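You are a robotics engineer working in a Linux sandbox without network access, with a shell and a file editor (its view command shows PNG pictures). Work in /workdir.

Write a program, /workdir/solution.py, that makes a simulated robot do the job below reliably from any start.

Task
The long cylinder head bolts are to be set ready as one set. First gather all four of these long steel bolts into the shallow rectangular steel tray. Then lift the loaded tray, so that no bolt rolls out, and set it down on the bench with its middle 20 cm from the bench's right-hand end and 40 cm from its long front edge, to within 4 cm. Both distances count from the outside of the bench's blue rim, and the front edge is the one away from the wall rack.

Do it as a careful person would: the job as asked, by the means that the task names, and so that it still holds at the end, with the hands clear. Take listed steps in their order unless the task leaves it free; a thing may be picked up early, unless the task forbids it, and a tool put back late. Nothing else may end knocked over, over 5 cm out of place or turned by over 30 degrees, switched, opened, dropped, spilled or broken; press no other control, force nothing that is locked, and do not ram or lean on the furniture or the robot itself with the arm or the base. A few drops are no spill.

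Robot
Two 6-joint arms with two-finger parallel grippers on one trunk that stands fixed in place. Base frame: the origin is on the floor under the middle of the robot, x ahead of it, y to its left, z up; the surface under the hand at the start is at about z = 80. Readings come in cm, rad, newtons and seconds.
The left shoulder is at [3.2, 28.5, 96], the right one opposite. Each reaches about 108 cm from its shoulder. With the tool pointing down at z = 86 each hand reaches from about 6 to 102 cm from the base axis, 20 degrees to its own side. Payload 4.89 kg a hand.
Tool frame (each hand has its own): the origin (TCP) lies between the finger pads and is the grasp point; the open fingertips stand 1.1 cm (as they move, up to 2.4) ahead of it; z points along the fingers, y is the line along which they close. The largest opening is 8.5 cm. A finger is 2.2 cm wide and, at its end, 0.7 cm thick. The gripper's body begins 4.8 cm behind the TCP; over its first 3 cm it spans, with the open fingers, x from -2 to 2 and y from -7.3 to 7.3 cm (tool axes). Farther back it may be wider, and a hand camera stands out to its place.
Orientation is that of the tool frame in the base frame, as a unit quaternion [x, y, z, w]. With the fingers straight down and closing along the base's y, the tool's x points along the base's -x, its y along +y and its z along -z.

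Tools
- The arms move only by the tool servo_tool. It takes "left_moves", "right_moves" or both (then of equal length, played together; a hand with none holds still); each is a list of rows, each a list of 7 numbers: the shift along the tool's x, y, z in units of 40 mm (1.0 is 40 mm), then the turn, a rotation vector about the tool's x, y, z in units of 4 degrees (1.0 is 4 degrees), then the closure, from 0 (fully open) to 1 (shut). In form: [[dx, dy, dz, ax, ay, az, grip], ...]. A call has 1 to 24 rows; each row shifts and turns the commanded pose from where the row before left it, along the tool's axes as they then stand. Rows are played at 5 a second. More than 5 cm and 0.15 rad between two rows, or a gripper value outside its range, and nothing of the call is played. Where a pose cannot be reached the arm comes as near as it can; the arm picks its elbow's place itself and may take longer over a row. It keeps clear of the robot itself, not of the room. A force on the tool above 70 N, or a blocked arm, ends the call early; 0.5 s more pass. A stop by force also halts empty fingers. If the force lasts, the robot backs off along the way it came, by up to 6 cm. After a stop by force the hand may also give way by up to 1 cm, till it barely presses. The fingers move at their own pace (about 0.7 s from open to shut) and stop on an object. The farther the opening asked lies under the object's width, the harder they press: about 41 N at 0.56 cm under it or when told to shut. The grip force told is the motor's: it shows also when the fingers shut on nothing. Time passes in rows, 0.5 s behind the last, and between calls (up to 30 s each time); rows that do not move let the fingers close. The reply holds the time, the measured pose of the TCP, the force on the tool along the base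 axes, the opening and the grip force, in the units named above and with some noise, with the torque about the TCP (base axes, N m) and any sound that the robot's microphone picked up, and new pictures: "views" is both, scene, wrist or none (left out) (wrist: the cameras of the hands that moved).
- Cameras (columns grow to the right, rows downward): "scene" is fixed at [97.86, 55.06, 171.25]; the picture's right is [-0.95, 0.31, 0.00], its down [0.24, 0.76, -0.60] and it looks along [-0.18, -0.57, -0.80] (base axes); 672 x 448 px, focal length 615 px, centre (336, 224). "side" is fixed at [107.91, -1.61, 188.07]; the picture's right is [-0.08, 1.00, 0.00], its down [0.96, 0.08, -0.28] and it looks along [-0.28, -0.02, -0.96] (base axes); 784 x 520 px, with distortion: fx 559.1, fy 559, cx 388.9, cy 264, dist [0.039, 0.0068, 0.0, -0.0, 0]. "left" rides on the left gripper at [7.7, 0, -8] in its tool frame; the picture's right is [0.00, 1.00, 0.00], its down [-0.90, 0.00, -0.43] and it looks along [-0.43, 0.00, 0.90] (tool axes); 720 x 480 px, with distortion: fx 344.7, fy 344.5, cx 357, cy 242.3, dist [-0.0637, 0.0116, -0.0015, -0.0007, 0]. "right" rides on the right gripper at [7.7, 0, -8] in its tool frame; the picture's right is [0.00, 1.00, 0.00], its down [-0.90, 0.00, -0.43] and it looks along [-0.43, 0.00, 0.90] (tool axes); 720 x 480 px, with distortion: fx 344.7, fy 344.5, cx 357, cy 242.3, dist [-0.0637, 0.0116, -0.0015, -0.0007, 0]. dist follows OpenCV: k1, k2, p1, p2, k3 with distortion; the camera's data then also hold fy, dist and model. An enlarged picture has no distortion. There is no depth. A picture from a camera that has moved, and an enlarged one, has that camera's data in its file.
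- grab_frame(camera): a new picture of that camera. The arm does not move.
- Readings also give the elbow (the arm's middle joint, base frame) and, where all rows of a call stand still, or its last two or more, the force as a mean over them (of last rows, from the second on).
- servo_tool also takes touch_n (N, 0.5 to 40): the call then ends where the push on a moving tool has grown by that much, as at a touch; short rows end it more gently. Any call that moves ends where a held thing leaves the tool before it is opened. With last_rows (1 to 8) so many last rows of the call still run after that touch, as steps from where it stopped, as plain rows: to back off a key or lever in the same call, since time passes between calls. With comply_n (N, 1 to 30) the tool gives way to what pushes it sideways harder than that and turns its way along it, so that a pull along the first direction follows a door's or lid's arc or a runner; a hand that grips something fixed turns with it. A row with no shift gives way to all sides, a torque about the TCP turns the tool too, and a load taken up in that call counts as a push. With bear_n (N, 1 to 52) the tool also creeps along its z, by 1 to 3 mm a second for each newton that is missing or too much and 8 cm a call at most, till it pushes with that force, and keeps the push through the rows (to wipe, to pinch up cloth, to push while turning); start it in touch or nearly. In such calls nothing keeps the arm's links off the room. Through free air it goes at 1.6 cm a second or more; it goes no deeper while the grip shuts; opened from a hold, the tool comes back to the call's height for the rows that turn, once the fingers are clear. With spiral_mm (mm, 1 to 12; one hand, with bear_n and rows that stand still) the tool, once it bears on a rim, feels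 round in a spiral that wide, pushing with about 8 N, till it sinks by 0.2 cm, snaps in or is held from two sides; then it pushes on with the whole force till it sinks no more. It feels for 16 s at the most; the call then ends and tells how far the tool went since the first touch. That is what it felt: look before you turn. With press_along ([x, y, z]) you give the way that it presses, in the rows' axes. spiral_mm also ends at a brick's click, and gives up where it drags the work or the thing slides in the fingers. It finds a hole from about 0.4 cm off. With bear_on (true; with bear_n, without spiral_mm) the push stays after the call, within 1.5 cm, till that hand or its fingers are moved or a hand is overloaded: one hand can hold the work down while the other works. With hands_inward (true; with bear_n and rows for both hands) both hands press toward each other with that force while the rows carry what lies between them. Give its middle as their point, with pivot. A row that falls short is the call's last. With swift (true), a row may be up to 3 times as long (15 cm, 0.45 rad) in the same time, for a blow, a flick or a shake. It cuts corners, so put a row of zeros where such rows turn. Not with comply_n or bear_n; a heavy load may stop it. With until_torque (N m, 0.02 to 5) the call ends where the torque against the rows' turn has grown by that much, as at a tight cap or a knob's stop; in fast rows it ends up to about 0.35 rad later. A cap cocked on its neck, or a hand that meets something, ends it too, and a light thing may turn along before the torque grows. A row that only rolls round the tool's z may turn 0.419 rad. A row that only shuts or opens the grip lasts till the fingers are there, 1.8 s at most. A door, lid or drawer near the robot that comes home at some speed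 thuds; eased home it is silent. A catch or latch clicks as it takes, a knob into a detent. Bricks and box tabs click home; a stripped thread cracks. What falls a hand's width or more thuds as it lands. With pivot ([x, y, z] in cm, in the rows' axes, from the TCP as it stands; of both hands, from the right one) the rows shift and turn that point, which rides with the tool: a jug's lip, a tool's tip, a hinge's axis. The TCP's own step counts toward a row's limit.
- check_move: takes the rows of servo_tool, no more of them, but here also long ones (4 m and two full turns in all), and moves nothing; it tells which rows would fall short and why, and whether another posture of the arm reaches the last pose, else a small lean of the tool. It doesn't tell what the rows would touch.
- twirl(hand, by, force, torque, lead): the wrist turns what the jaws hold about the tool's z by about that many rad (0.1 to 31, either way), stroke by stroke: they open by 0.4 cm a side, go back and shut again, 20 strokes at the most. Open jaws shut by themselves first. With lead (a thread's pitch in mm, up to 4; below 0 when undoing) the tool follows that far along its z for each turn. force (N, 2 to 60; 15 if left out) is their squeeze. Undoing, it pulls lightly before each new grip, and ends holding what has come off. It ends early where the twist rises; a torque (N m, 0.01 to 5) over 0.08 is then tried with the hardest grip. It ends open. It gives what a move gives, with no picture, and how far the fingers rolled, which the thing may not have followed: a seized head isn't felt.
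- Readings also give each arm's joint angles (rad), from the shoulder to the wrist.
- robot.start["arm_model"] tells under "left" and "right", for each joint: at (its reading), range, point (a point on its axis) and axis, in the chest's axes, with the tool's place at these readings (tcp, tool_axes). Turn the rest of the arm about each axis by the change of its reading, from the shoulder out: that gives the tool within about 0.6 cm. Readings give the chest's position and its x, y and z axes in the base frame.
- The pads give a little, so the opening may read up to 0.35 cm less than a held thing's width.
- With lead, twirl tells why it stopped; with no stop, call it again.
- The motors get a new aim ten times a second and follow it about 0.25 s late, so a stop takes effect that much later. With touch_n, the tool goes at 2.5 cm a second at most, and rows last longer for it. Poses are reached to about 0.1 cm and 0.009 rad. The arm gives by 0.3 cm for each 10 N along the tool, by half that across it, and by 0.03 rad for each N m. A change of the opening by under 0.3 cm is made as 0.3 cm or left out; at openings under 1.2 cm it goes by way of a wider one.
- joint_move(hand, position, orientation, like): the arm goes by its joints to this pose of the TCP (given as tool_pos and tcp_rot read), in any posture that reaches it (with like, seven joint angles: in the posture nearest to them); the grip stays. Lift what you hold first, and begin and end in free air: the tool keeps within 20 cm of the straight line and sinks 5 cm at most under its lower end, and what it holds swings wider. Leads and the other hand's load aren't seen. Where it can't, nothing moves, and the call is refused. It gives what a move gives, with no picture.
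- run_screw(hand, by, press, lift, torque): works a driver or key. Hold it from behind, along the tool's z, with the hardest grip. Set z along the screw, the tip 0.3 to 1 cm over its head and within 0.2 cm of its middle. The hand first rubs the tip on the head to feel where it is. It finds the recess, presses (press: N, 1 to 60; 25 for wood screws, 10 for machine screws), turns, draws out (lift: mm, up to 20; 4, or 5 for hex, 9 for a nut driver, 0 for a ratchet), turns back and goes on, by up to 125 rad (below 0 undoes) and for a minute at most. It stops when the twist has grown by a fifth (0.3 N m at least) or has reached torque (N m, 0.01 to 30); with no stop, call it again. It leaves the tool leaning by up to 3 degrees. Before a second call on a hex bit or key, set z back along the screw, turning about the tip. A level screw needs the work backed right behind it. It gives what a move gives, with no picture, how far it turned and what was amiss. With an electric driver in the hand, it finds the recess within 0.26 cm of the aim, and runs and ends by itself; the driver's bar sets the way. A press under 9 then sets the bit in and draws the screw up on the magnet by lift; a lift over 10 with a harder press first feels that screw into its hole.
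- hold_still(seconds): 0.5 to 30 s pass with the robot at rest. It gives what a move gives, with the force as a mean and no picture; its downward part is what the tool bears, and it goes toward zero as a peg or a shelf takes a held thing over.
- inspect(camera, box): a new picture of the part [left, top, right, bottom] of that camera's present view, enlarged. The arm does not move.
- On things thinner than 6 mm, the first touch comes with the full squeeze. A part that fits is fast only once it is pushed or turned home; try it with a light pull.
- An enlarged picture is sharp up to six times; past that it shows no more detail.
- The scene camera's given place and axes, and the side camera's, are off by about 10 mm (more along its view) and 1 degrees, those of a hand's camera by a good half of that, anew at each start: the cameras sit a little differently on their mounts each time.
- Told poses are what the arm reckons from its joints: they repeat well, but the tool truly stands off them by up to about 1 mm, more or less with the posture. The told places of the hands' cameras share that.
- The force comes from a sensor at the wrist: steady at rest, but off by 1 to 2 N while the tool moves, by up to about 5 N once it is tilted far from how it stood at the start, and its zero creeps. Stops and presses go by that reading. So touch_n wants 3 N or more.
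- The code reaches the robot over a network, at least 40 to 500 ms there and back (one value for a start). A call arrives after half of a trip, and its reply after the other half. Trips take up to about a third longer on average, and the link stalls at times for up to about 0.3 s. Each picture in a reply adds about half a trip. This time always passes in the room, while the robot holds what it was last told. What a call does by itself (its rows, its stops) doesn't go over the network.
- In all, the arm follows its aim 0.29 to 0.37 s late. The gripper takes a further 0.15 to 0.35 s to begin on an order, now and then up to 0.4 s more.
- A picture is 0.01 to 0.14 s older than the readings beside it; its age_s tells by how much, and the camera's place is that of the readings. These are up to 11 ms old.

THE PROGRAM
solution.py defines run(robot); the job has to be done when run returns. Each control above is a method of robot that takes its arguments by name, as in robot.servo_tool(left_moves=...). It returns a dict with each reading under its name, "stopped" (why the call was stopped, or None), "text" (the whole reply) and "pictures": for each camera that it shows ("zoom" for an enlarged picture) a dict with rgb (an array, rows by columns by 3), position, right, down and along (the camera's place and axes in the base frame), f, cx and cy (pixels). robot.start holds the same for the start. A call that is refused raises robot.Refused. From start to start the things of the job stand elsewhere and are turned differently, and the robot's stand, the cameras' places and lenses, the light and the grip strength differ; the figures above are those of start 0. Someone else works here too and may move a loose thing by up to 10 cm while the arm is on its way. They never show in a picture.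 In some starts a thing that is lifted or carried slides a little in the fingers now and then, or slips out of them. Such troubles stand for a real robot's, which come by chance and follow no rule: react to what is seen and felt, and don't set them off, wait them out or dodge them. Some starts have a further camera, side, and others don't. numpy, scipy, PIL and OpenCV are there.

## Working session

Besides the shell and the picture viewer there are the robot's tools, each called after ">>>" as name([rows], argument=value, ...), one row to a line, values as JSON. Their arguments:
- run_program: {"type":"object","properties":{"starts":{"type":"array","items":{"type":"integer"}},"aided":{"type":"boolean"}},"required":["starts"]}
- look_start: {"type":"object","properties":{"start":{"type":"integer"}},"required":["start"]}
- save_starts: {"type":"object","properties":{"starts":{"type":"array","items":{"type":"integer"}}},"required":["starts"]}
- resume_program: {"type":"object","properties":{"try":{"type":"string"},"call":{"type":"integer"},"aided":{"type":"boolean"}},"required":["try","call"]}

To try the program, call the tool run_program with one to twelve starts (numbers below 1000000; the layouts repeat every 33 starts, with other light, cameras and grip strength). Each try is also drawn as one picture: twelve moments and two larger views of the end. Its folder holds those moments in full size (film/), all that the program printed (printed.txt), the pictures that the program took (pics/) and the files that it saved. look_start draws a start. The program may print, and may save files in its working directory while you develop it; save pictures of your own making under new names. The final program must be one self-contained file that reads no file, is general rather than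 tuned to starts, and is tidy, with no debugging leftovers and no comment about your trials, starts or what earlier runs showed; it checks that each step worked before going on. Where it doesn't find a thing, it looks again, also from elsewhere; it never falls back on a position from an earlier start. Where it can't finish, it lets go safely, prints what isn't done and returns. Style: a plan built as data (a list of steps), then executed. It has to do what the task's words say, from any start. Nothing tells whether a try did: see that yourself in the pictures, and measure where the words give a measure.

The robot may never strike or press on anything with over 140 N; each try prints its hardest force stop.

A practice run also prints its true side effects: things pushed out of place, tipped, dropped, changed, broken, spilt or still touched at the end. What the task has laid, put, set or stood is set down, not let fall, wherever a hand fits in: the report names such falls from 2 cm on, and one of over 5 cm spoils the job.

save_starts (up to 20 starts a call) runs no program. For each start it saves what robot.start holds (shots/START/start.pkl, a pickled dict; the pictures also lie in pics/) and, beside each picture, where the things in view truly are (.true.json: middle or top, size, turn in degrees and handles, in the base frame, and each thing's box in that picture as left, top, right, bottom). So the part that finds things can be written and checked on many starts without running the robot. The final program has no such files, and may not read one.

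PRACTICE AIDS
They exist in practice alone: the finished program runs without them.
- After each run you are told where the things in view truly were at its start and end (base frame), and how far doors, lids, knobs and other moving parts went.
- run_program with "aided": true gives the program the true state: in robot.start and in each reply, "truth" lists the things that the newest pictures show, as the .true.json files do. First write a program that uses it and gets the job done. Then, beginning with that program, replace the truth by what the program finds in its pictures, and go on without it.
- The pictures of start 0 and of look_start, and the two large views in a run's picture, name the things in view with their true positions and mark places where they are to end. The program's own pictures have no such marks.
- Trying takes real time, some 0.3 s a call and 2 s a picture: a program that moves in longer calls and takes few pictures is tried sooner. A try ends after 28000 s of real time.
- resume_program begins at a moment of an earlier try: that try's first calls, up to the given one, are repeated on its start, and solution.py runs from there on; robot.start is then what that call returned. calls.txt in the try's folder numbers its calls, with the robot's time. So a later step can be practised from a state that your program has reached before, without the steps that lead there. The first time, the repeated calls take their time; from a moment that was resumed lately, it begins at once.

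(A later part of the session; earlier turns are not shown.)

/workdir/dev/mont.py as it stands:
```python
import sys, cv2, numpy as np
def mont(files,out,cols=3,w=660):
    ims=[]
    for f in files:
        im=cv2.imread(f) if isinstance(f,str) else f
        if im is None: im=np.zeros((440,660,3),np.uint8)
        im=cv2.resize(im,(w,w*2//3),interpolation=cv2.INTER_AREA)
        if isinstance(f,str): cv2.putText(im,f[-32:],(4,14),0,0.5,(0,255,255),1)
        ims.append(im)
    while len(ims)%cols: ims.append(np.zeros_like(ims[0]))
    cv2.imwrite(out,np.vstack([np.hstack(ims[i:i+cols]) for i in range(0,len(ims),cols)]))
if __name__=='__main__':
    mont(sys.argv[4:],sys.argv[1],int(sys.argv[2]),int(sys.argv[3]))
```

View /workdir/dev/m1.png

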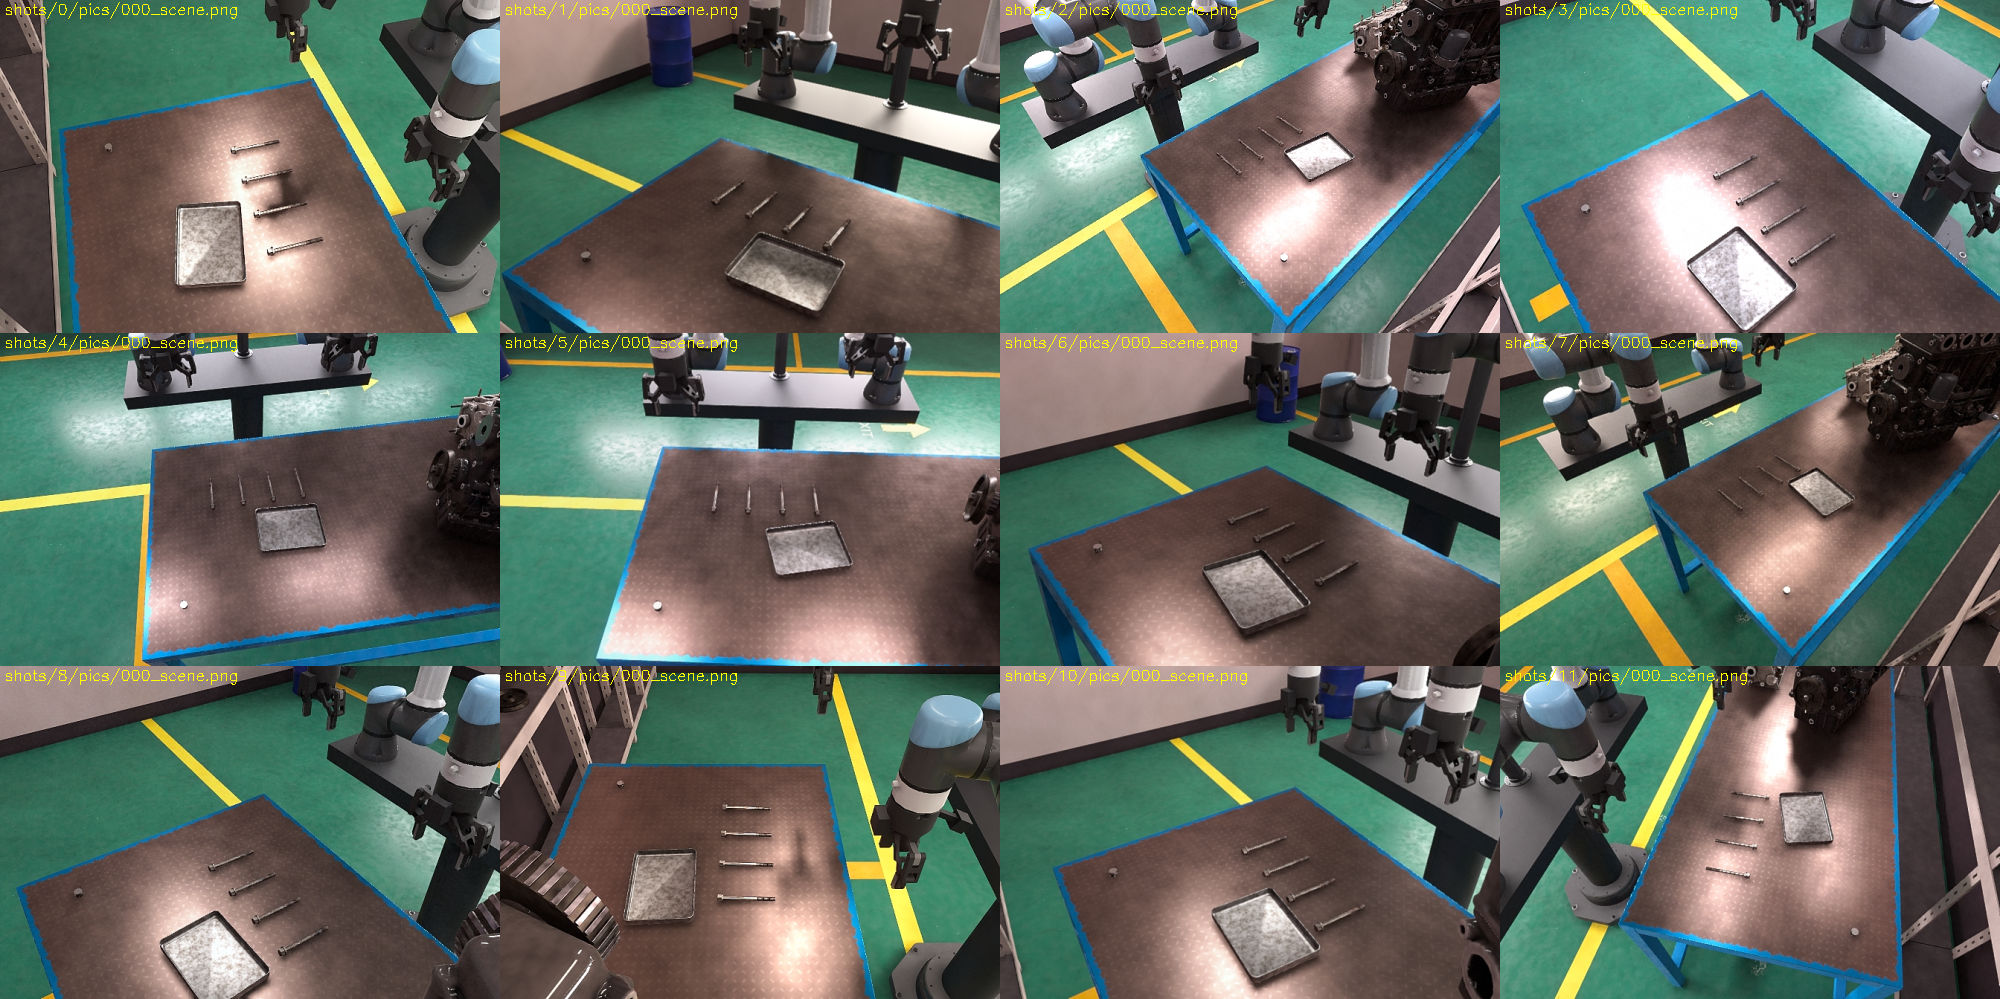

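View /workdir/dev/m2.png

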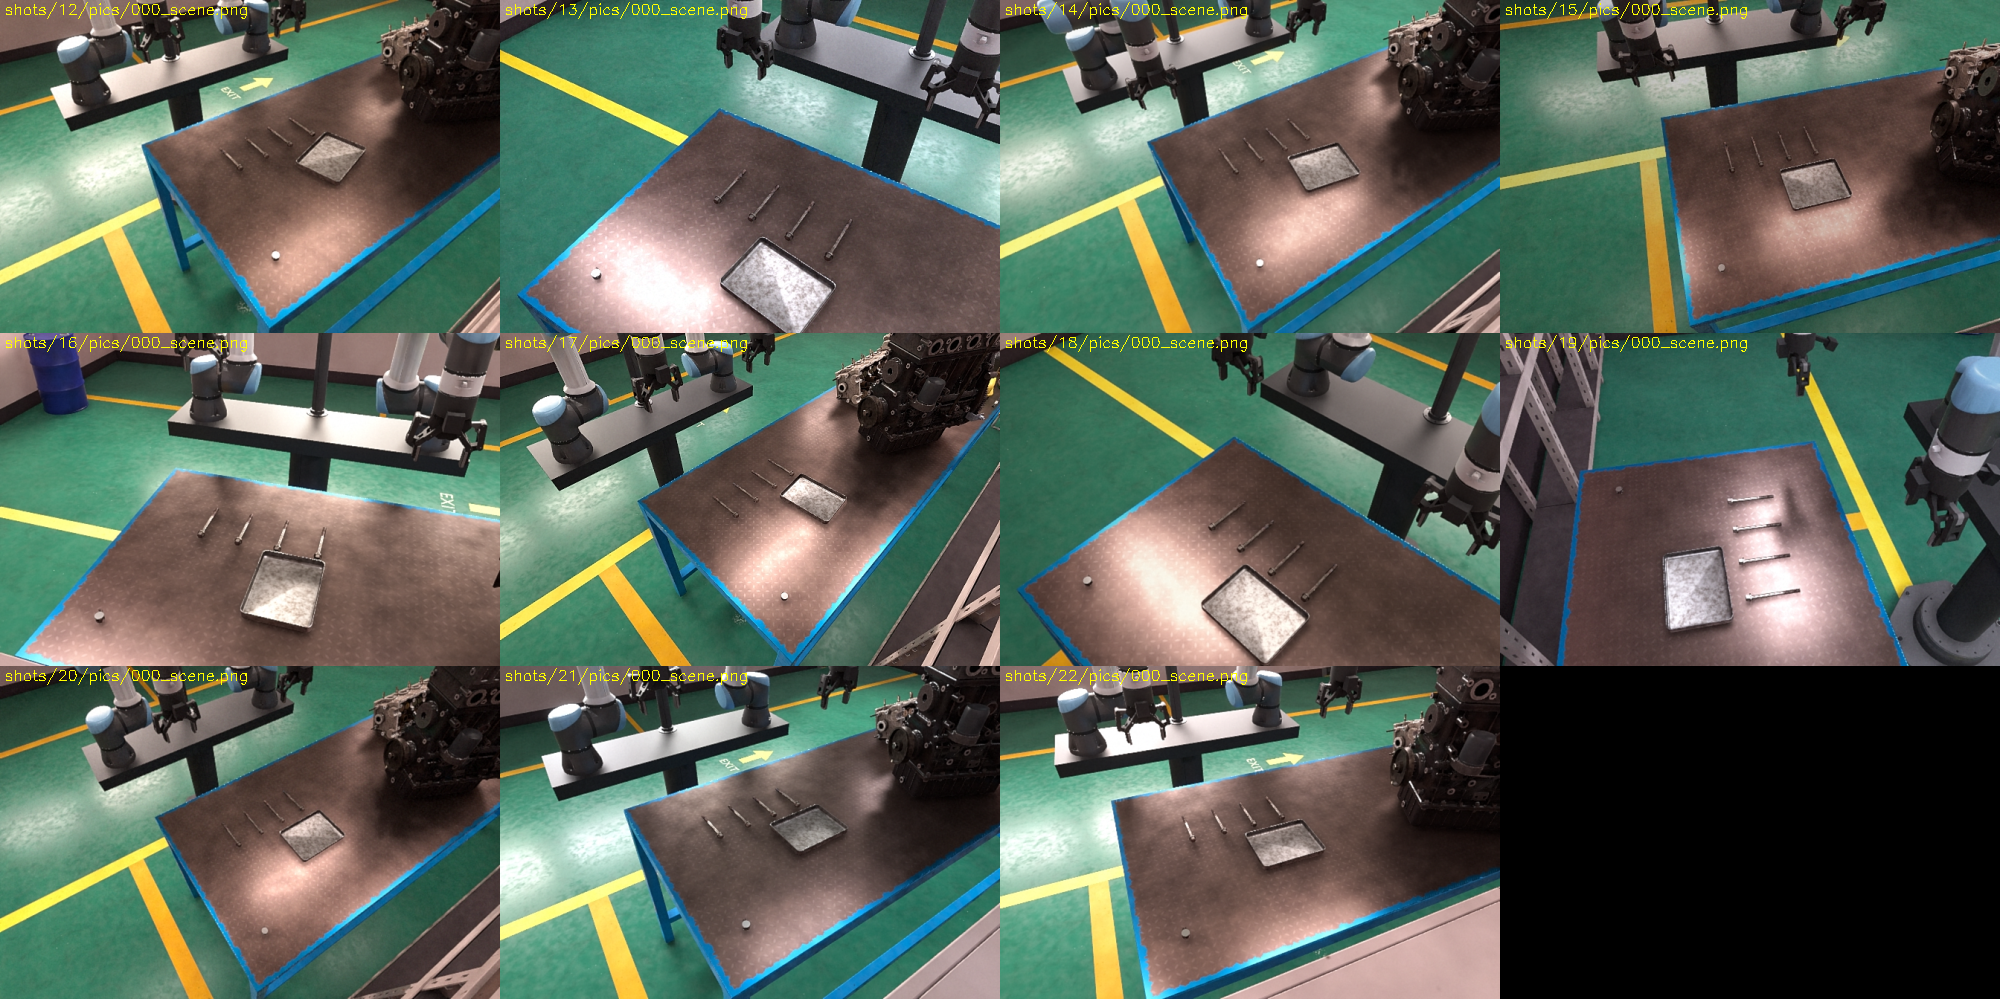

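```bash
cd /workdir; cat > dev/lib0.py <<'E'
import numpy as np, pickle, cv2
from scipy.spatial.transform import Rotation as Rot

def pose_of(r, hand):
    return np.array(r[hand+'_tool_pos'],float), Rot.from_quat(r[hand+'_tcp_rot']).as_matrix()

def orient(yaw, pitch=0.0, roll=0.0):
    # yaw 0: default. pitch>0: tip leans towards the heading (away from camera); roll about heading
    R0=np.diag([-1.,1.,-1.])
    return (Rot.from_euler('z',yaw,degrees=True)*Rot.from_euler('x',roll,degrees=True)*Rot.from_euler('y',-pitch,degrees=True)).as_matrix()@R0

def rows_between(p0,R0,p1,R1,grip,step=4.0,turn=0.13,n=None):
    rv=Rot.from_matrix(R0.T@R1).as_rotvec()
    if n is None: n=max(1,int(np.ceil(max(np.linalg.norm(p1-p0)/step,np.linalg.norm(rv)/turn))))
    rows=[]; R=R0
    for i in range(n):
        rows.append([*(R.T@(p1-p0)/n/4.0),*(np.degrees(rv/n)/4.0),grip])
        R=R@Rot.from_rotvec(rv/n).as_matrix()
    return [[float(v) for v in r] for r in rows]

class B:
    def __init__(s,robot):
        s.robot=robot; s.r=robot.start; s.grip={'left':0.,'right':0.}; s.k=0
    def pose(s,h): return pose_of(s.r,h)
    def go(s,h,*wps,grip=None,views='none',step=4.0,turn=0.13,tail=0,**kw):
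        if grip is not None: s.grip[h]=grip
        p,R=s.pose(h); rows=[]
        for p1,R1 in wps:
            p1=np.array(p1,float)
            rows+=rows_between(p,R,p1,R1,s.grip[h],step,turn); p,R=p1,R1
        rows+=[[0,0,0,0,0,0,s.grip[h]]]*tail
        for i in range(0,len(rows),24):
            last=i+24>=len(rows)
            s.r=s.robot.servo_tool(**{h+'_moves':rows[i:i+24]},views=views if last else 'none',**kw)
            if s.r['stopped']: print('STOP',s.r['stopped']); break
        q,Q=s.pose(h)
        print(h,'t',s.r['time_s'],'pos',q,'err',np.round(q-p,2),'rot',round(np.degrees(Rot.from_matrix(Q.T@R).magnitude()),2),'w',s.r[h+'_gripper_width'],'gf',s.r[h+'_grip_force'],'F',s.r[h+'_ft_force'],'T',s.r[h+'_wrist_torque'])
        return s.r
    def snap(s,cam,tag=''):
        r=s.robot.grab_frame(camera=cam)
        s.save(r,tag); return r
    def save(s,r,tag=''):
        s.k+=1
        pickle.dump(dict(r),open(f'v{s.k:02d}{tag}.pkl','wb'))
E
cat dev/lib0.py > solution.py; cat >> solution.py <<'E'

def run(robot):
    b=B(robot)
    print(robot.start['truth'])
    b.go('right',([60,-30,108],orient(0)))
    b.go('left',([68,6,106],orient(0)),tail=2)
    r=b.snap('left'); print(r['text']); print(list(r))
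    b.go('left',([72,6,106],orient(-90,-10)),([84,4,106],orient(-175,-25)),tail=2)
    b.snap('left')
    b.go('left',([88,8,92],orient(-175,-25)),tail=2)
    b.snap('left')
    b.go('left',([75,9,86],orient(-175,-25)),tail=2)
    b.snap('left')
    b.go('left',([75,9,92],orient(-90,0)),([78,9,88],orient(-13,25)),([79.5,9,84],orient(-13,30)),tail=2)
    b.snap('left')
    r=robot.inspect(camera='left',box=[240,120,480,330]); b.save(r)
    r=robot.inspect(camera='scene',box=[500,130,672,330]); b.save(r)
    b.go('left',([70,20,100],orient(0,0)),grip=1.0,tail=4)
    b.snap('left')
    for g in (0.9,0.8,0.7,0.6,0.5,0.25,0):
        b.go('left',grip=g,tail=3)
    print(robot.check_move(left_moves=[[-10,0,0,0,0,0,0]]))
E
```

```text
(no output)
```

>>> run_program(starts=[0], aided=true)

```text
start 0: the program ran to its end; ended at 40 s after 25 calls; force stops 0; side effects: none; picture: runs/003_start0/film.png
truly, at the start (base frame, cm): cylinder head bolt middle [73.5, 14.0, 80.7], turned -90.0 degrees; cam cap tray top [91.6, 8.1, 80.3], turned 77.0 degrees; cylinder head bolt middle [73.5, 4.0, 80.7], turned -90.0 degrees; cylinder head bolt middle [73.5, -6.0, 80.7], turned -90.0 degrees; cylinder head bolt middle [73.5, -16.0, 80.7], turned -90.0 degrees; cam cap tray middle [91.6, 8.1, 81.1], turned 77.0 degrees; far end of the workbench top [85.0, -1.0, 80.0], turned -90.0 degrees
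truly, at the end (base frame, cm): cylinder head bolt middle [73.5, 14.0, 80.7], turned -90.0 degrees; cam cap tray top [96.0, 3.6, 80.3], turned 76.0 degrees; cylinder head bolt middle [73.5, 4.0, 80.7], turned -90.0 degrees; cylinder head bolt middle [73.5, -6.0, 80.7], turned -90.0 degrees; cylinder head bolt middle [73.5, -16.0, 80.7], turned -90.0 degrees; cam cap tray middle [96.0, 3.6, 81.1], turned 76.0 degrees; far end of the workbench top [85.0, -1.0, 80.0], turned -90.0 degrees
 8.53 gf 0.0 F [-0.1, -0.8, 1.1] T [0.09, 0.04, 0.11]
left t 15.7 pos [74.99  9.   86.03] err [-0.01  0.    0.03] rot 0.08 w 8.53 gf 0.1 F [0.2, -0.8, 0.8] T [0.08, 0.07, 0.11]
left t 23.0 pos [79.46  9.07 83.97] err [-0.04  0.07 -0.03] rot 0.4 w 8.53 gf 0.1 F [0.3, -0.7, 1.0] T [0.09, 0.08, 0.12]
left t 26.5 pos [69.98 19.99 99.98] err [-0.02 -0.01 -0.02] rot 0.46 w 0.0 gf 22.9 F [0.3, -0.3, -0.3] T [0.05, 0.04, -0.01]
left t 28.5 pos [69.98 19.99 99.98] err [0. 0. 0.] rot 0.11 w 0.81 gf 0.1 F [0.0, -0.4, 0.0] T [0.06, 0.0, -0.01]
left t 30.4 pos [69.98 19.99 99.98] err [0. 0. 0.] rot 0.0 w 1.68 gf 0.0 F [0.1, -0.5, -0.1] T [0.07, 0.02, 0.0]
left t 32.2 pos [69.98 19.99 99.98] err [0. 0. 0.] rot 0.0 w 2.61 gf 0.0 F [0.3, -0.5, -0.1] T [0.08, 0.05, 0.0]
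left t 34.1 pos [69.98 19.99 99.98] err [0. 0. 0.] rot 0.0 w 3.39 gf 0.0 F [0.2, -0.6, 0.0] T [0.09, 0.04, 0.0]
left t 35.9 pos [69.98 19.99 99.98] err [0. 0. 0.] rot 0.0 w 4.29 gf 0.1 F [0.2, -0.2, -0.3] T [0.03, 0.03, -0.02]
left t 37.9 pos [69.98 19.99 99.98] err [0. 0. 0.] rot 0.0 w 6.41 gf 0.1 F [0.1, -0.3, -0.1] T [0.04, 0.02, 0.0]
left t 39.8 pos [69.98 19.99 99.98] err [0. 0. 0.] rot 0.0 w 8.53 gf 0.0 F [0.1, -0.3, -0.1] T [0.04, 0.02, -0.01]
{'stopped': None, 'text': 'left hand would fall short: row 1 (row 1: joint 3 at its end (1 is at the shoulder); short by 19.0 cm and 0.0 rad; no clear posture reaches the last pose from here)', 'left hand would fall short': 'row 1 (row 1: joint 3 at its end (1 is at the shoulder); short by 19.0 cm and 0.0 rad; no clear posture reaches the last pose from here)', 'truth': [{'name': 'cylinder head bolt', 'centre': [73.5, 14.0, 80.7], 'size': [1.9, 1.9, 13.1], 'yaw': -90.0, 'tilt': 88, 'foot_top_z': [79.5, 82.0]}, {'name': 'cam cap tray', 'top': [96.0, 3.6, 80.3], 'size': [18.4, 13.6], 'yaw': 76.0}, {'name': 'cylinder head bolt', 'centre': [73.5, 4.0, 80.7], 'size': [1.9, 1.9, 13.1], 'yaw': -90.0, 'tilt': 88, 'foot_top_z': [79.5, 82.0]}, {'name': 'cylinder head bolt', 'centre': [73.5, -6.0, 80.7], 'size': [1.9, 1.9, 13.1], 'yaw': -90.0, 'tilt': 88, 'foot_top_z': [79.5, 82.0]}, {'name': 'cylinder head bolt', 'centre': [73.5, -16.0, 80.7], 'size': [1.9, 1.9, 13.1], 'yaw': -90.0, 'tilt': 88, 'foot_top_z': [79.5, 82.0]}, {'name': 'cam cap tray', 'centre': [96.0, 3.6, 81.1], 'size': [20.0, 15.0, 2.2], 'yaw': 76.0, 'tilt': 0, 'foot_top_z': [80.0, 82.2]}, {'name': 'far end of the workbench', 'top': [85.0, -1.0, 80.0], 'size': [64.0, 66.0], 'yaw': -90.0}], 'pictures': {}}
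```

```bash
cd /workdir; ls runs/003_start0 runs/003_start0/pics; cat runs/003_start0/printed.txt | cut -c1-400 | head -30; cat runs/003_start0/calls.txt | cut -c1-150; python3 dev/mont.py dev/m1.png 3 660 $(ls runs/003_start0/pics/*.png | grep -v 000_)
```

```text
runs/003_start0:
calls.txt
film
film.png
pics
printed.txt
solution.py
v01.pkl
v02.pkl
v03.pkl
v04.pkl
v05.pkl
v06.pkl
v07.pkl
v08.pkl

runs/003_start0/pics:
000_left.json
000_left.png
000_right.json
000_right.png
000_scene.json
000_scene.png
000_side.json
000_side.png
003_left.json
003_left.png
007_left.json
007_left.png
009_left.json
009_left.png
012_left.json
012_left.png
016_left.json
016_left.png
017_zoom.json
017_zoom.png
018_zoom.json
018_zoom.png
020_left.json
020_left.png
[{'name': 'cylinder head bolt', 'centre': [73.5, 14.0, 80.7], 'size': [1.9, 1.9, 13.1], 'yaw': -90.0, 'tilt': 88, 'foot_top_z': [79.5, 82.0]}, {'name': 'cam cap tray', 'top': [91.6, 8.1, 80.3], 'size': [18.4, 13.6], 'yaw': 77.0}, {'name': 'cylinder head bolt', 'centre': [73.5, 4.0, 80.7], 'size': [1.9, 1.9, 13.1], 'yaw': -90.0, 'tilt': 88, 'foot_top_z': [79.5, 82.0]}, {'name': 'cylinder head bolt'
right t 1.4 pos [ 59.99 -30.   108.04] err [-0.01  0.    0.04] rot 0.16 w 8.53 gf 0.1 F [0.3, 0.1, -0.3] T [-0.03, 0.08, -0.01]
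left t 3.7 pos [ 68.     6.07 105.97] err [ 0.    0.07 -0.03] rot 0.16 w 8.53 gf 0.0 F [-0.1, 0.2, 0.0] T [-0.02, -0.03, 0.0]
taken
['stopped', 'text', 'taken', 'truth', 'pictures']
left t 11.0 pos [ 84.     4.08 106.09] err [0.   0.08 0.09] rot 0.35 w 8.53 gf 0.0 F [-0.2, -0.6, 0.7] T [0.06, 0.01, 0.09]
left t 13.2 pos [88.01  8.01 91.97] err [ 0.01  0.01 -0.03] rot 0.08 w 8.53 gf 0.0 F [-0.1, -0.8, 1.1] T [0.09, 0.04, 0.11]
left t 15.7 pos [74.99  9.   86.03] err [-0.01  0.    0.03] rot 0.08 w 8.53 gf 0.1 F [0.2, -0.8, 0.8] T [0.08, 0.07, 0.11]
left t 23.0 pos [79.46  9.07 83.97] err [-0.04  0.07 -0.03] rot 0.4 w 8.53 gf 0.1 F [0.3, -0.7, 1.0] T [0.09, 0.08, 0.12]
left t 26.5 pos [69.98 19.99 99.98] err [-0.02 -0.01 -0.02] rot 0.46 w 0.0 gf 22.9 F [0.3, -0.3, -0.3] T [0.05, 0.04, -0.01]
left t 28.5 pos [69.98 19.99 99.98] err [0. 0. 0.] rot 0.11 w 0.81 gf 0.1 F [0.0, -0.4, 0.0] T [0.06, 0.0, -0.01]
left t 30.4 pos [69.98 19.99 99.98] err [0. 0. 0.] rot 0.0 w 1.68 gf 0.0 F [0.1, -0.5, -0.1] T [0.07, 0.02, 0.0]
left t 32.2 pos [69.98 19.99 99.98] err [0. 0. 0.] rot 0.0 w 2.61 gf 0.0 F [0.3, -0.5, -0.1] T [0.08, 0.05, 0.0]
left t 34.1 pos [69.98 19.99 99.98] err [0. 0. 0.] rot 0.0 w 3.39 gf 0.0 F [0.2, -0.6, 0.0] T [0.09, 0.04, 0.0]
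left t 35.9 pos [69.98 19.99 99.98] err [0. 0. 0.] rot 0.0 w 4.29 gf 0.1 F [0.2, -0.2, -0.3] T [0.03, 0.03, -0.02]
left t 37.9 pos [69.98 19.99 99.98] err [0. 0. 0.] rot 0.0 w 6.41 gf 0.1 F [0.1, -0.3, -0.1] T [0.04, 0.02, 0.0]
left t 39.8 pos [69.98 19.99 99.98] err [0. 0. 0.] rot 0.0 w 8.53 gf 0.0 F [0.1, -0.3, -0.1] T [0.04, 0.02, -0.01]
{'stopped': None, 'text': 'left hand would fall short: row 1 (row 1: joint 3 at its end (1 is at the shoulder); short by 19.0 cm and 0.0 rad; no clear posture reaches the last pose from here)', 'left hand would fall short': 'row 1 (row 1: joint 3 at its end (1 is at the shoulder); short by 19.0 cm and 0.0 rad; no clear posture reaches the last pose from here)', 'truth': [{'name': 'cylinder head bo
1 1.4 s servo_tool
2 3.7 s servo_tool
3 3.8 s grab_frame
4 9.6 s servo_tool
5 11.0 s servo_tool
6 11.1 s grab_frame
7 13.2 s servo_tool
8 13.4 s grab_frame
9 15.7 s servo_tool
10 15.8 s grab_frame
11 21.5 s servo_tool
12 23.0 s servo_tool
13 23.1 s grab_frame
14 23.3 s inspect
15 23.6 s inspect
16 26.5 s servo_tool
17 26.6 s grab_frame
18 28.5 s servo_tool
19 30.4 s servo_tool
20 32.2 s servo_tool
21 34.1 s servo_tool
22 35.9 s servo_tool
23 37.9 s servo_tool
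24 39.8 s servo_tool
25 39.9 s check_move
```

View /workdir/dev/m1.png

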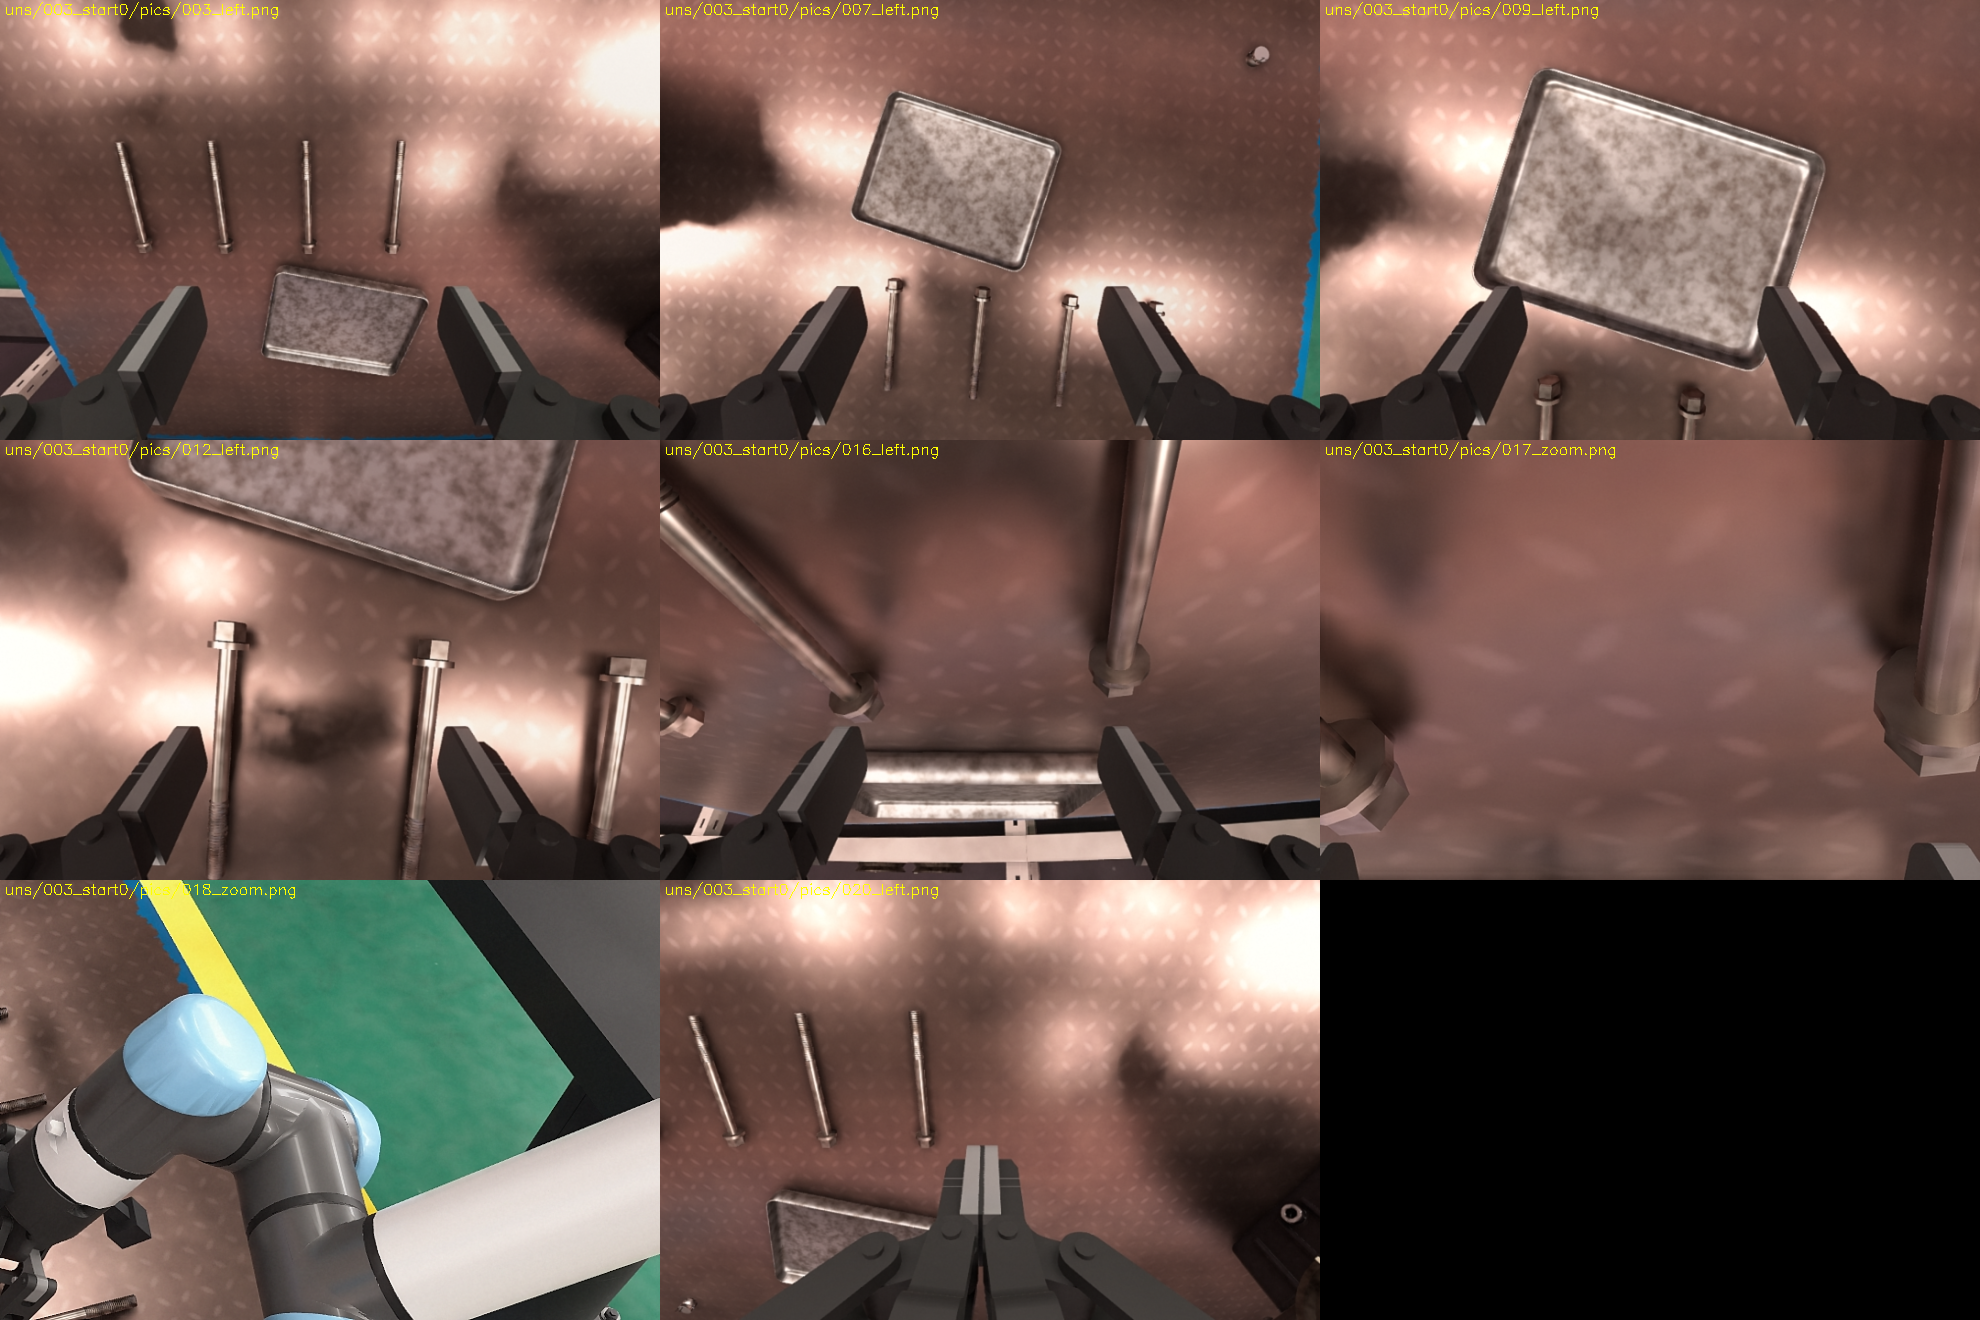

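```bash
cd /workdir; cat >> dev/lib0.py <<'E'

class Reach:
    def __init__(s,start,hand):
        m=start['arm_model'][hand]; P=np.array(m['point'])+np.array(start['chest position']); A=np.array(m['axis'])
        tcp=np.array(m['tcp'])+np.array(start['chest position'])
        n=A[1]; flat=lambda v: np.linalg.norm(v-(v@n)*n)
        s.base=P[0]; s.full=flat(P[3]-P[1])+flat(P[4]-P[3])
        wrist=P[6]+A[6]*((P[5]-P[6])@A[6])
        s.d6=np.linalg.norm(tcp-wrist); s.d5=flat(wrist-P[4]); s.side=(wrist-P[0])@n
    def __call__(s,p,R):
        z=R[:,2]; w=np.array(p)-s.d6*z-s.base
        phi=np.arctan2(w[1],w[0])-np.arcsin(s.side/np.hypot(w[0],w[1]))
        n=np.array([-np.sin(phi),np.cos(phi),0]); a=np.cross(z,n); a/=np.linalg.norm(a)
        v=w-s.d5*a; v-=(v@n)*n
        return s.full-np.linalg.norm(v), np.degrees(np.arctan2(np.cross(-R[:,0],a)@z,-R[:,0]@a))
E
cat > dev/t1.py <<'E'
import sys; sys.path.insert(0,'dev')
from lib0 import *
s=pickle.load(open('shots/0/start.pkl','rb'))
K={h:Reach(s,h) for h in ('left','right')}
for h in K:
    print(vars(K[h]), K[h](*pose_of(s,h)))
def best(h,p,yaws,rolls=(0,),m=1.2):
    out=[]
    for yaw in yaws:
        for pitch in range(-50,26,5):
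            for roll in rolls:
                R=orient(yaw,pitch,roll); sp,q6=K[h](np.array(p)-2.3*R[:,2],R)
                if sp>m and abs(q6)<168: out.append((abs(pitch)+2*abs(roll),yaw,pitch,roll,round(q6)))
    return min(out)[1:] if out else None
print('bolt pick')
for p in [(78.5,-21,80.2),(78.5,-11,80.2),(88.5,-21,80.2),(78.5,-31,80.2),(78.5,19,80.2)]:
    print(p,[best(h,p,(0,180)) for h in K])
print('bolt place, tray long along y')
for p in [(91,4,80.5),(95.5,4,80.5),(102.3,2,80.5),(102.3,15,80.5),(107,2,80.5),(112,2,80.5),(102,-8,80.5)]:
    print(p,[best(h,p,(90,-90),range(-50,51,5)) for h in K])
print('tray short wall (close along y)')
for p in [(91,-6,80.5),(97.8,-5,80.5),(97.8,5,80.5),(97.8,15,80.5),(107,5,80.5),(94,-12,80.5),(94,-32,80.5),(89,-7,80.5)]:
    print(p,[best(h,p,(0,180)) for h in K])
print('tray long wall (close along x)')
for p in [(84,4,80.5),(90,4,80.5),(90,15,80.5),(95,4,80.5),(100,4,80.5),(86.5,-22,80.5),(86.5,-12,80.5),(81.5,-17,80.5)]:
    print(p,[best(h,p,(90,-90)) for h in K])
E
python3 dev/t1.py
```

```text
{'base': array([ 6.01, 42.  , 96.  ]), 'full': np.float64(81.69818251703515), 'd6': np.float64(24.20576226873246), 'd5': np.float64(10.003849603184777), 'side': np.float64(-13.39614232694228)} (np.float64(29.043495069107273), np.float64(11.560804482109353))
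{'base': array([  6.01, -42.  ,  96.  ]), 'full': np.float64(81.69590949989764), 'd6': np.float64(24.20988602065226), 'd5': np.float64(10.00494295603868), 'side': np.float64(13.395621388675238)} (np.float64(20.09014128911224), np.float64(-6.590353708140603))
bolt pick
(78.5, -21, 80.2) [(0, 20, 0, 35), (0, 0, 0, -6)]
(78.5, -11, 80.2) [(0, 0, 0, 28), (0, 0, 0, -13)]
(88.5, -21, 80.2) [(180, -50, 0, -154), (0, 0, 0, -5)]
(78.5, -31, 80.2) [None, (0, 0, 0, 2)]
(78.5, 19, 80.2) [(0, 0, 0, 7), (0, 15, 0, -33)]
bolt place, tray long along y
(91, 4, 80.5) [(-90, 5, 5, -75), (-90, -30, 0, -104)]
(95.5, 4, 80.5) [(-90, 5, 15, -76), (-90, -10, 20, -108)]
(102.3, 2, 80.5) [(-90, 5, 35, -77), (-90, -20, 35, -102)]
(102.3, 15, 80.5) [(-90, 0, 25, -82), None]
(107, 2, 80.5) [None, None]
(112, 2, 80.5) [None, None]
(102, -8, 80.5) [(-90, 20, 50, -78), (-90, -10, 25, -100)]
tray short wall (close along y)
(91, -6, 80.5) [(0, 20, 0, 22), (0, 5, 0, -15)]
(97.8, -5, 80.5) [(180, -35, 0, -161), (0, 20, 0, -15)]
(97.8, 5, 80.5) [(0, 20, 0, 15), (180, -35, 0, 161)]
(97.8, 15, 80.5) [(0, 15, 0, 9), None]
(107, 5, 80.5) [None, None]
(94, -12, 80.5) [(180, -40, 0, -157), (0, 5, 0, -11)]
(94, -32, 80.5) [None, (0, 0, 0, 2)]
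(89, -7, 80.5) [(0, 15, 0, 24), (0, 0, 0, -14)]
tray long wall (close along x)
(84, 4, 80.5) [(-90, 0, 0, -73), (-90, 0, 0, -112)]
(90, 4, 80.5) [(-90, 10, 0, -77), (-90, -25, 0, -105)]
(90, 15, 80.5) [(-90, 0, 0, -81), None]
(95, 4, 80.5) [(90, -45, 0, 95), None]
(100, 4, 80.5) [None, None]
(86.5, -22, 80.5) [None, (-90, 0, 0, -95)]
(86.5, -12, 80.5) [(90, -30, 0, 111), (-90, 0, 0, -101)]
(81.5, -17, 80.5) [(-90, 20, 0, -64), (-90, 0, 0, -99)]
```

```bash
cd /workdir; cat > dev/exp_common.py <<'E'

def truth(b):
    T=b.robot.grab_frame(camera='scene')['truth']
    bolts=[t for t in T if t['name'].endswith('bolt')]
    tray=[t for t in T if t['name'].endswith('tray') and 'centre' in t][0]
    bench=[t for t in T if 'workbench' in t['name']]
    return bolts,tray,bench
def show(b,tag):
    bolts,tray,_=truth(b)
    print('   ',tag,'tray',tray['centre'],tray['yaw'],tray['tilt'],tray['foot_top_z'],'bolts',[(t['centre'],t['yaw'],t['tilt']) for t in bolts])
def U(a): return np.array([np.cos(np.radians(a)),np.sin(np.radians(a)),0])
UP=np.array([0,0,1.])
def tcp_for(pt,R,floor,half=1.3,clear=0.2,ahead=2.37,mid=0.5):
    low=ahead*-R[2,2]+1.1*abs(R[2,0])+half*abs(R[2,1])
    p=np.array(pt,float)-(ahead-mid)*R[:,2]; p[2]=floor+clear+low
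    return p
def best(K,h,pt,floor,yaws,rolls=(0,),m=1.2,pitches=range(-50,26,5)):
    out=[]
    for yaw in yaws:
        for pitch in pitches:
            for roll in rolls:
                R=orient(yaw,pitch,roll); p=tcp_for(pt,R,floor); sp,q6=K[h](p,R)
                if sp>m and abs(q6)<168: out.append((abs(pitch)+2*abs(roll)+abs(q6)*.01,yaw,pitch,roll))
    return min(out)[1:] if out else None
def load(b,K):
    h='left'
    for lane in (3.0,0.6,-1.8,-4.2):
        bolts,tray,_=truth(b); c=np.array(tray['centre'])
        bolts=[t for t in bolts if np.linalg.norm(np.array(t['centre'])-c)>8]
        t=max(bolts,key=lambda t:t['centre'][1]); pt=np.array(t['centre'])
        yaw=(t['yaw']+90+90)%180-90
        pt=pt+0.5*U(t['yaw']+90)
        _,pitch,_=best(K,h,pt,80,[yaw],pitches=range(0,26,5))
        R=orient(yaw,pitch); p=tcp_for(pt,R,80)
        b.go(h,(p+6*UP,R),grip=0.5,tail=1); show(b,'hover')
        b.go(h,(p,R),step=2,tail=1)
        b.go(h,grip=1.0,tail=3)
        b.go(h,(p+3*UP,R),step=1.5,tail=2); b.snap(h,'hold'); show(b,'lifted')
        bolts,tray,_=truth(b); c=np.array(tray['centre'])
        ty=tray['yaw']%180-180
        if ty<-150: ty+=180
        n=U(ty+90); n*=np.sign(n@(c-K[h].base))
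        pt=c+lane*n+0.5*U(ty)
        _,_,roll=best(K,h,pt,80.3,[ty],range(-50,51,5),pitches=[pitch]); print('pitch',pitch,'roll',roll)
        R2=orient(ty,pitch,roll); p2=tcp_for(pt,R2,80.3,half=1.6)
        b.go(h,(p2+3.5*UP,R2),step=2.5,tail=1); b.snap(h,'over'); show(b,'over')
        b.go(h,(p2,R2),step=1,touch_n=5)
        b.go(h,grip=0.78,tail=2)
        b.go(h,(p2+7*UP,R2),step=2); show(b,'placed')
E
cat dev/lib0.py dev/exp_common.py > solution.py; cat >> solution.py <<'E'

def run(robot):
    b=B(robot); K={h:Reach(robot.start,h) for h in ('left','right')}
    b.go('right',([55,-42,108],orient(0)))
    load(b,K)
    b.snap('left','loaded')
    b.go('left',([60,28,105],orient(0)))
    print('---- tray')
    h='right'
    bolts,tray,_=truth(b); c=np.array(tray['centre'])
    a=U(tray['yaw']); a*=-np.sign(a[1]); pt=c+9.7*a
    yaw=(tray['yaw']+90+90)%180-90
    yaw,pitch,_=best(K,h,pt,80.3,[yaw,yaw+180]); print(yaw,pitch)
    R=orient(yaw,pitch); p=tcp_for(pt,R,80.3)
    b.go(h,(p+6*UP,R),grip=0.72,tail=1); b.snap(h)
    b.go(h,(p,R),step=1.5,touch_n=5); b.snap(h)
    b.go(h,grip=1.0,tail=3); show(b,'gripped'); b.snap(h)
    for dz in (1,2,4,6):
        b.go(h,(p+dz*UP,R),step=0.5,tail=3); show(b,'lift'); b.snap(h)
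    b.go(h,tail=10); show(b,'wait')
    b.go(h,(p+6*UP+[0,-15,0],R),step=1.5,tail=3); show(b,'moved')
E
```

```text
(no output)
```

>>> run_program(starts=[1], aided=true)

```text
start 1: the program ran to its end; ended at 117 s after 91 calls; force stops 0; side effects: cap tray is still touched; picture: runs/004_start1/film.png
truly, at the start (base frame, cm): cylinder head bolt middle [73.5, 14.0, 80.7], turned -90.0 degrees; cam cap tray top [90.8, 10.4, 80.3], turned -85.0 degrees; cylinder head bolt middle [73.5, 4.0, 80.7], turned -90.0 degrees; cylinder head bolt middle [73.5, -6.0, 80.7], turned -90.0 degrees; cylinder head bolt middle [73.5, -16.0, 80.7], turned -90.0 degrees; cam cap tray middle [90.8, 10.4, 81.1], turned -85.0 degrees; far end of the workbench top [85.0, -1.0, 80.0], turned -90.0 degrees
truly, at the end (base frame, cm): cylinder head bolt middle [94.0, -1.7, 83.1], turned -175.0 degrees; cam cap tray top [91.0, -5.2, 83.3], turned -86.0 degrees; cylinder head bolt middle [91.7, -1.9, 83.1], turned -174.0 degrees; cylinder head bolt middle [89.3, -2.1, 83.1], turned -175.0 degrees; cylinder head bolt middle [86.7, -2.3, 83.1], turned -175.0 degrees; cam cap tray middle [91.0, -4.9, 84.0], turned -86.0 degrees; far end of the workbench top [85.0, -1.0, 80.0], turned -90.0 degrees; socket middle [110.0, -26.0, 81.4], turned -90.0 degrees
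01 -0.04 -0.14] rot 0.36 w 2.39 gf 0.0 F [-0.5, -0.5, -0.4] T [0.06, -0.06, 0.0]
right t 95.5 pos [91.15  0.69 83.11] err [-0.01 -0.    0.04] rot 0.31 w 2.39 gf 0.1 F [0.0, -1.3, 0.0] T [0.18, 0.01, 0.04]
right t 97.8 pos [91.17  0.66 83.13] err [ 0.02 -0.03  0.02] rot 0.11 w 0.31 gf 23.4 F [-0.2, -2.0, 0.2] T [0.12, -0.13, -0.09]
    gripped tray [90.8, 10.5, 81.1] -85.0 0 [80.0, 82.2] bolts [([93.9, 11.0, 81.1], -175.0, 88), ([91.7, 10.8, 81.1], -174.0, 88), ([89.3, 10.4, 81.1], -175.0, 88), ([86.6, 10.2, 81.1], -175.0, 88)]
right t 100.3 pos [91.21  0.75 84.07] err [ 0.05  0.06 -0.  ] rot 0.2 w 0.37 gf 23.2 F [-0.5, -0.1, -6.1] T [-0.23, -0.21, 0.0]
    lift tray [90.8, 10.6, 81.6] -85.0 3 [80.0, 83.2] bolts [([93.9, 11.1, 81.6], -175.0, 85), ([91.7, 10.9, 81.6], -174.0, 85), ([89.3, 10.5, 81.6], -175.0, 85), ([86.7, 10.3, 81.6], -175.0, 85)]
right t 103.0 pos [91.16  0.64 85.01] err [-0.   -0.05 -0.06] rot 0.32 w 0.43 gf 24.8 F [-0.3, -0.7, -5.8] T [-0.26, -0.12, 0.06]
    lift tray [90.8, 10.5, 82.0] -86.0 5 [80.0, 84.1] bolts [([94.0, 10.9, 82.1], -175.0, 82), ([91.7, 10.7, 82.1], -174.0, 82), ([89.3, 10.4, 82.1], -175.0, 82), ([86.7, 10.2, 82.1], -175.0, 82)]
right t 106.1 pos [91.11  0.65 87.14] err [-0.05 -0.04  0.07] rot 0.22 w 0.56 gf 26.5 F [-0.2, 0.4, -6.1] T [-0.41, -0.05, -0.03]
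    lift tray [90.8, 10.2, 83.1] -86.0 12 [80.0, 86.2] bolts [([94.0, 10.7, 83.1], -175.0, 76), ([91.7, 10.5, 83.1], -174.0, 76), ([89.3, 10.2, 83.1], -175.0, 76), ([86.7, 10.0, 83.1], -176.0, 76)]
right t 109.0 pos [91.14  0.73 89.03] err [-0.02  0.04 -0.04] rot 0.28 w 0.71 gf 28.0 F [-0.6, -0.7, -5.7] T [-0.31, -0.17, 0.03]
    lift tray [90.9, 10.1, 84.0] -86.0 17 [80.0, 88.1] bolts [([93.9, 13.3, 83.1], -176.0, 70), ([91.6, 13.1, 83.1], -175.0, 70), ([89.3, 13.0, 83.2], -176.0, 70), ([86.6, 12.8, 83.2], -176.0, 70)]
right t 112.6 pos [91.14  0.74 89.02] err [ 0.    0.01 -0.01] rot 0.0 w 0.71 gf 27.7 F [-0.5, -0.6, -5.9] T [-0.31, -0.18, 0.04]
    wait tray [90.9, 10.1, 84.0] -86.0 17 [80.0, 88.1] bolts [([93.9, 13.3, 83.1], -176.0, 70), ([91.7, 13.1, 83.1], -175.0, 70), ([89.3, 13.0, 83.2], -176.0, 70), ([86.6, 12.8, 83.2], -176.0, 70)]
right t 116.5 pos [ 91.26 -14.25  89.04] err [ 0.1   0.06 -0.03] rot 0.22 w 0.71 gf 28.1 F [-0.5, -0.7, -5.5] T [-0.35, -0.09, 0.01]
    moved tray [91.0, -4.9, 84.0] -86.0 17 [80.0, 88.0] bolts [([94.0, -1.7, 83.1], -175.0, 70), ([91.7, -1.9, 83.1], -174.0, 70), ([89.3, -2.1, 83.1], -175.0, 70), ([86.7, -2.3, 83.1], -175.0, 70)]
```

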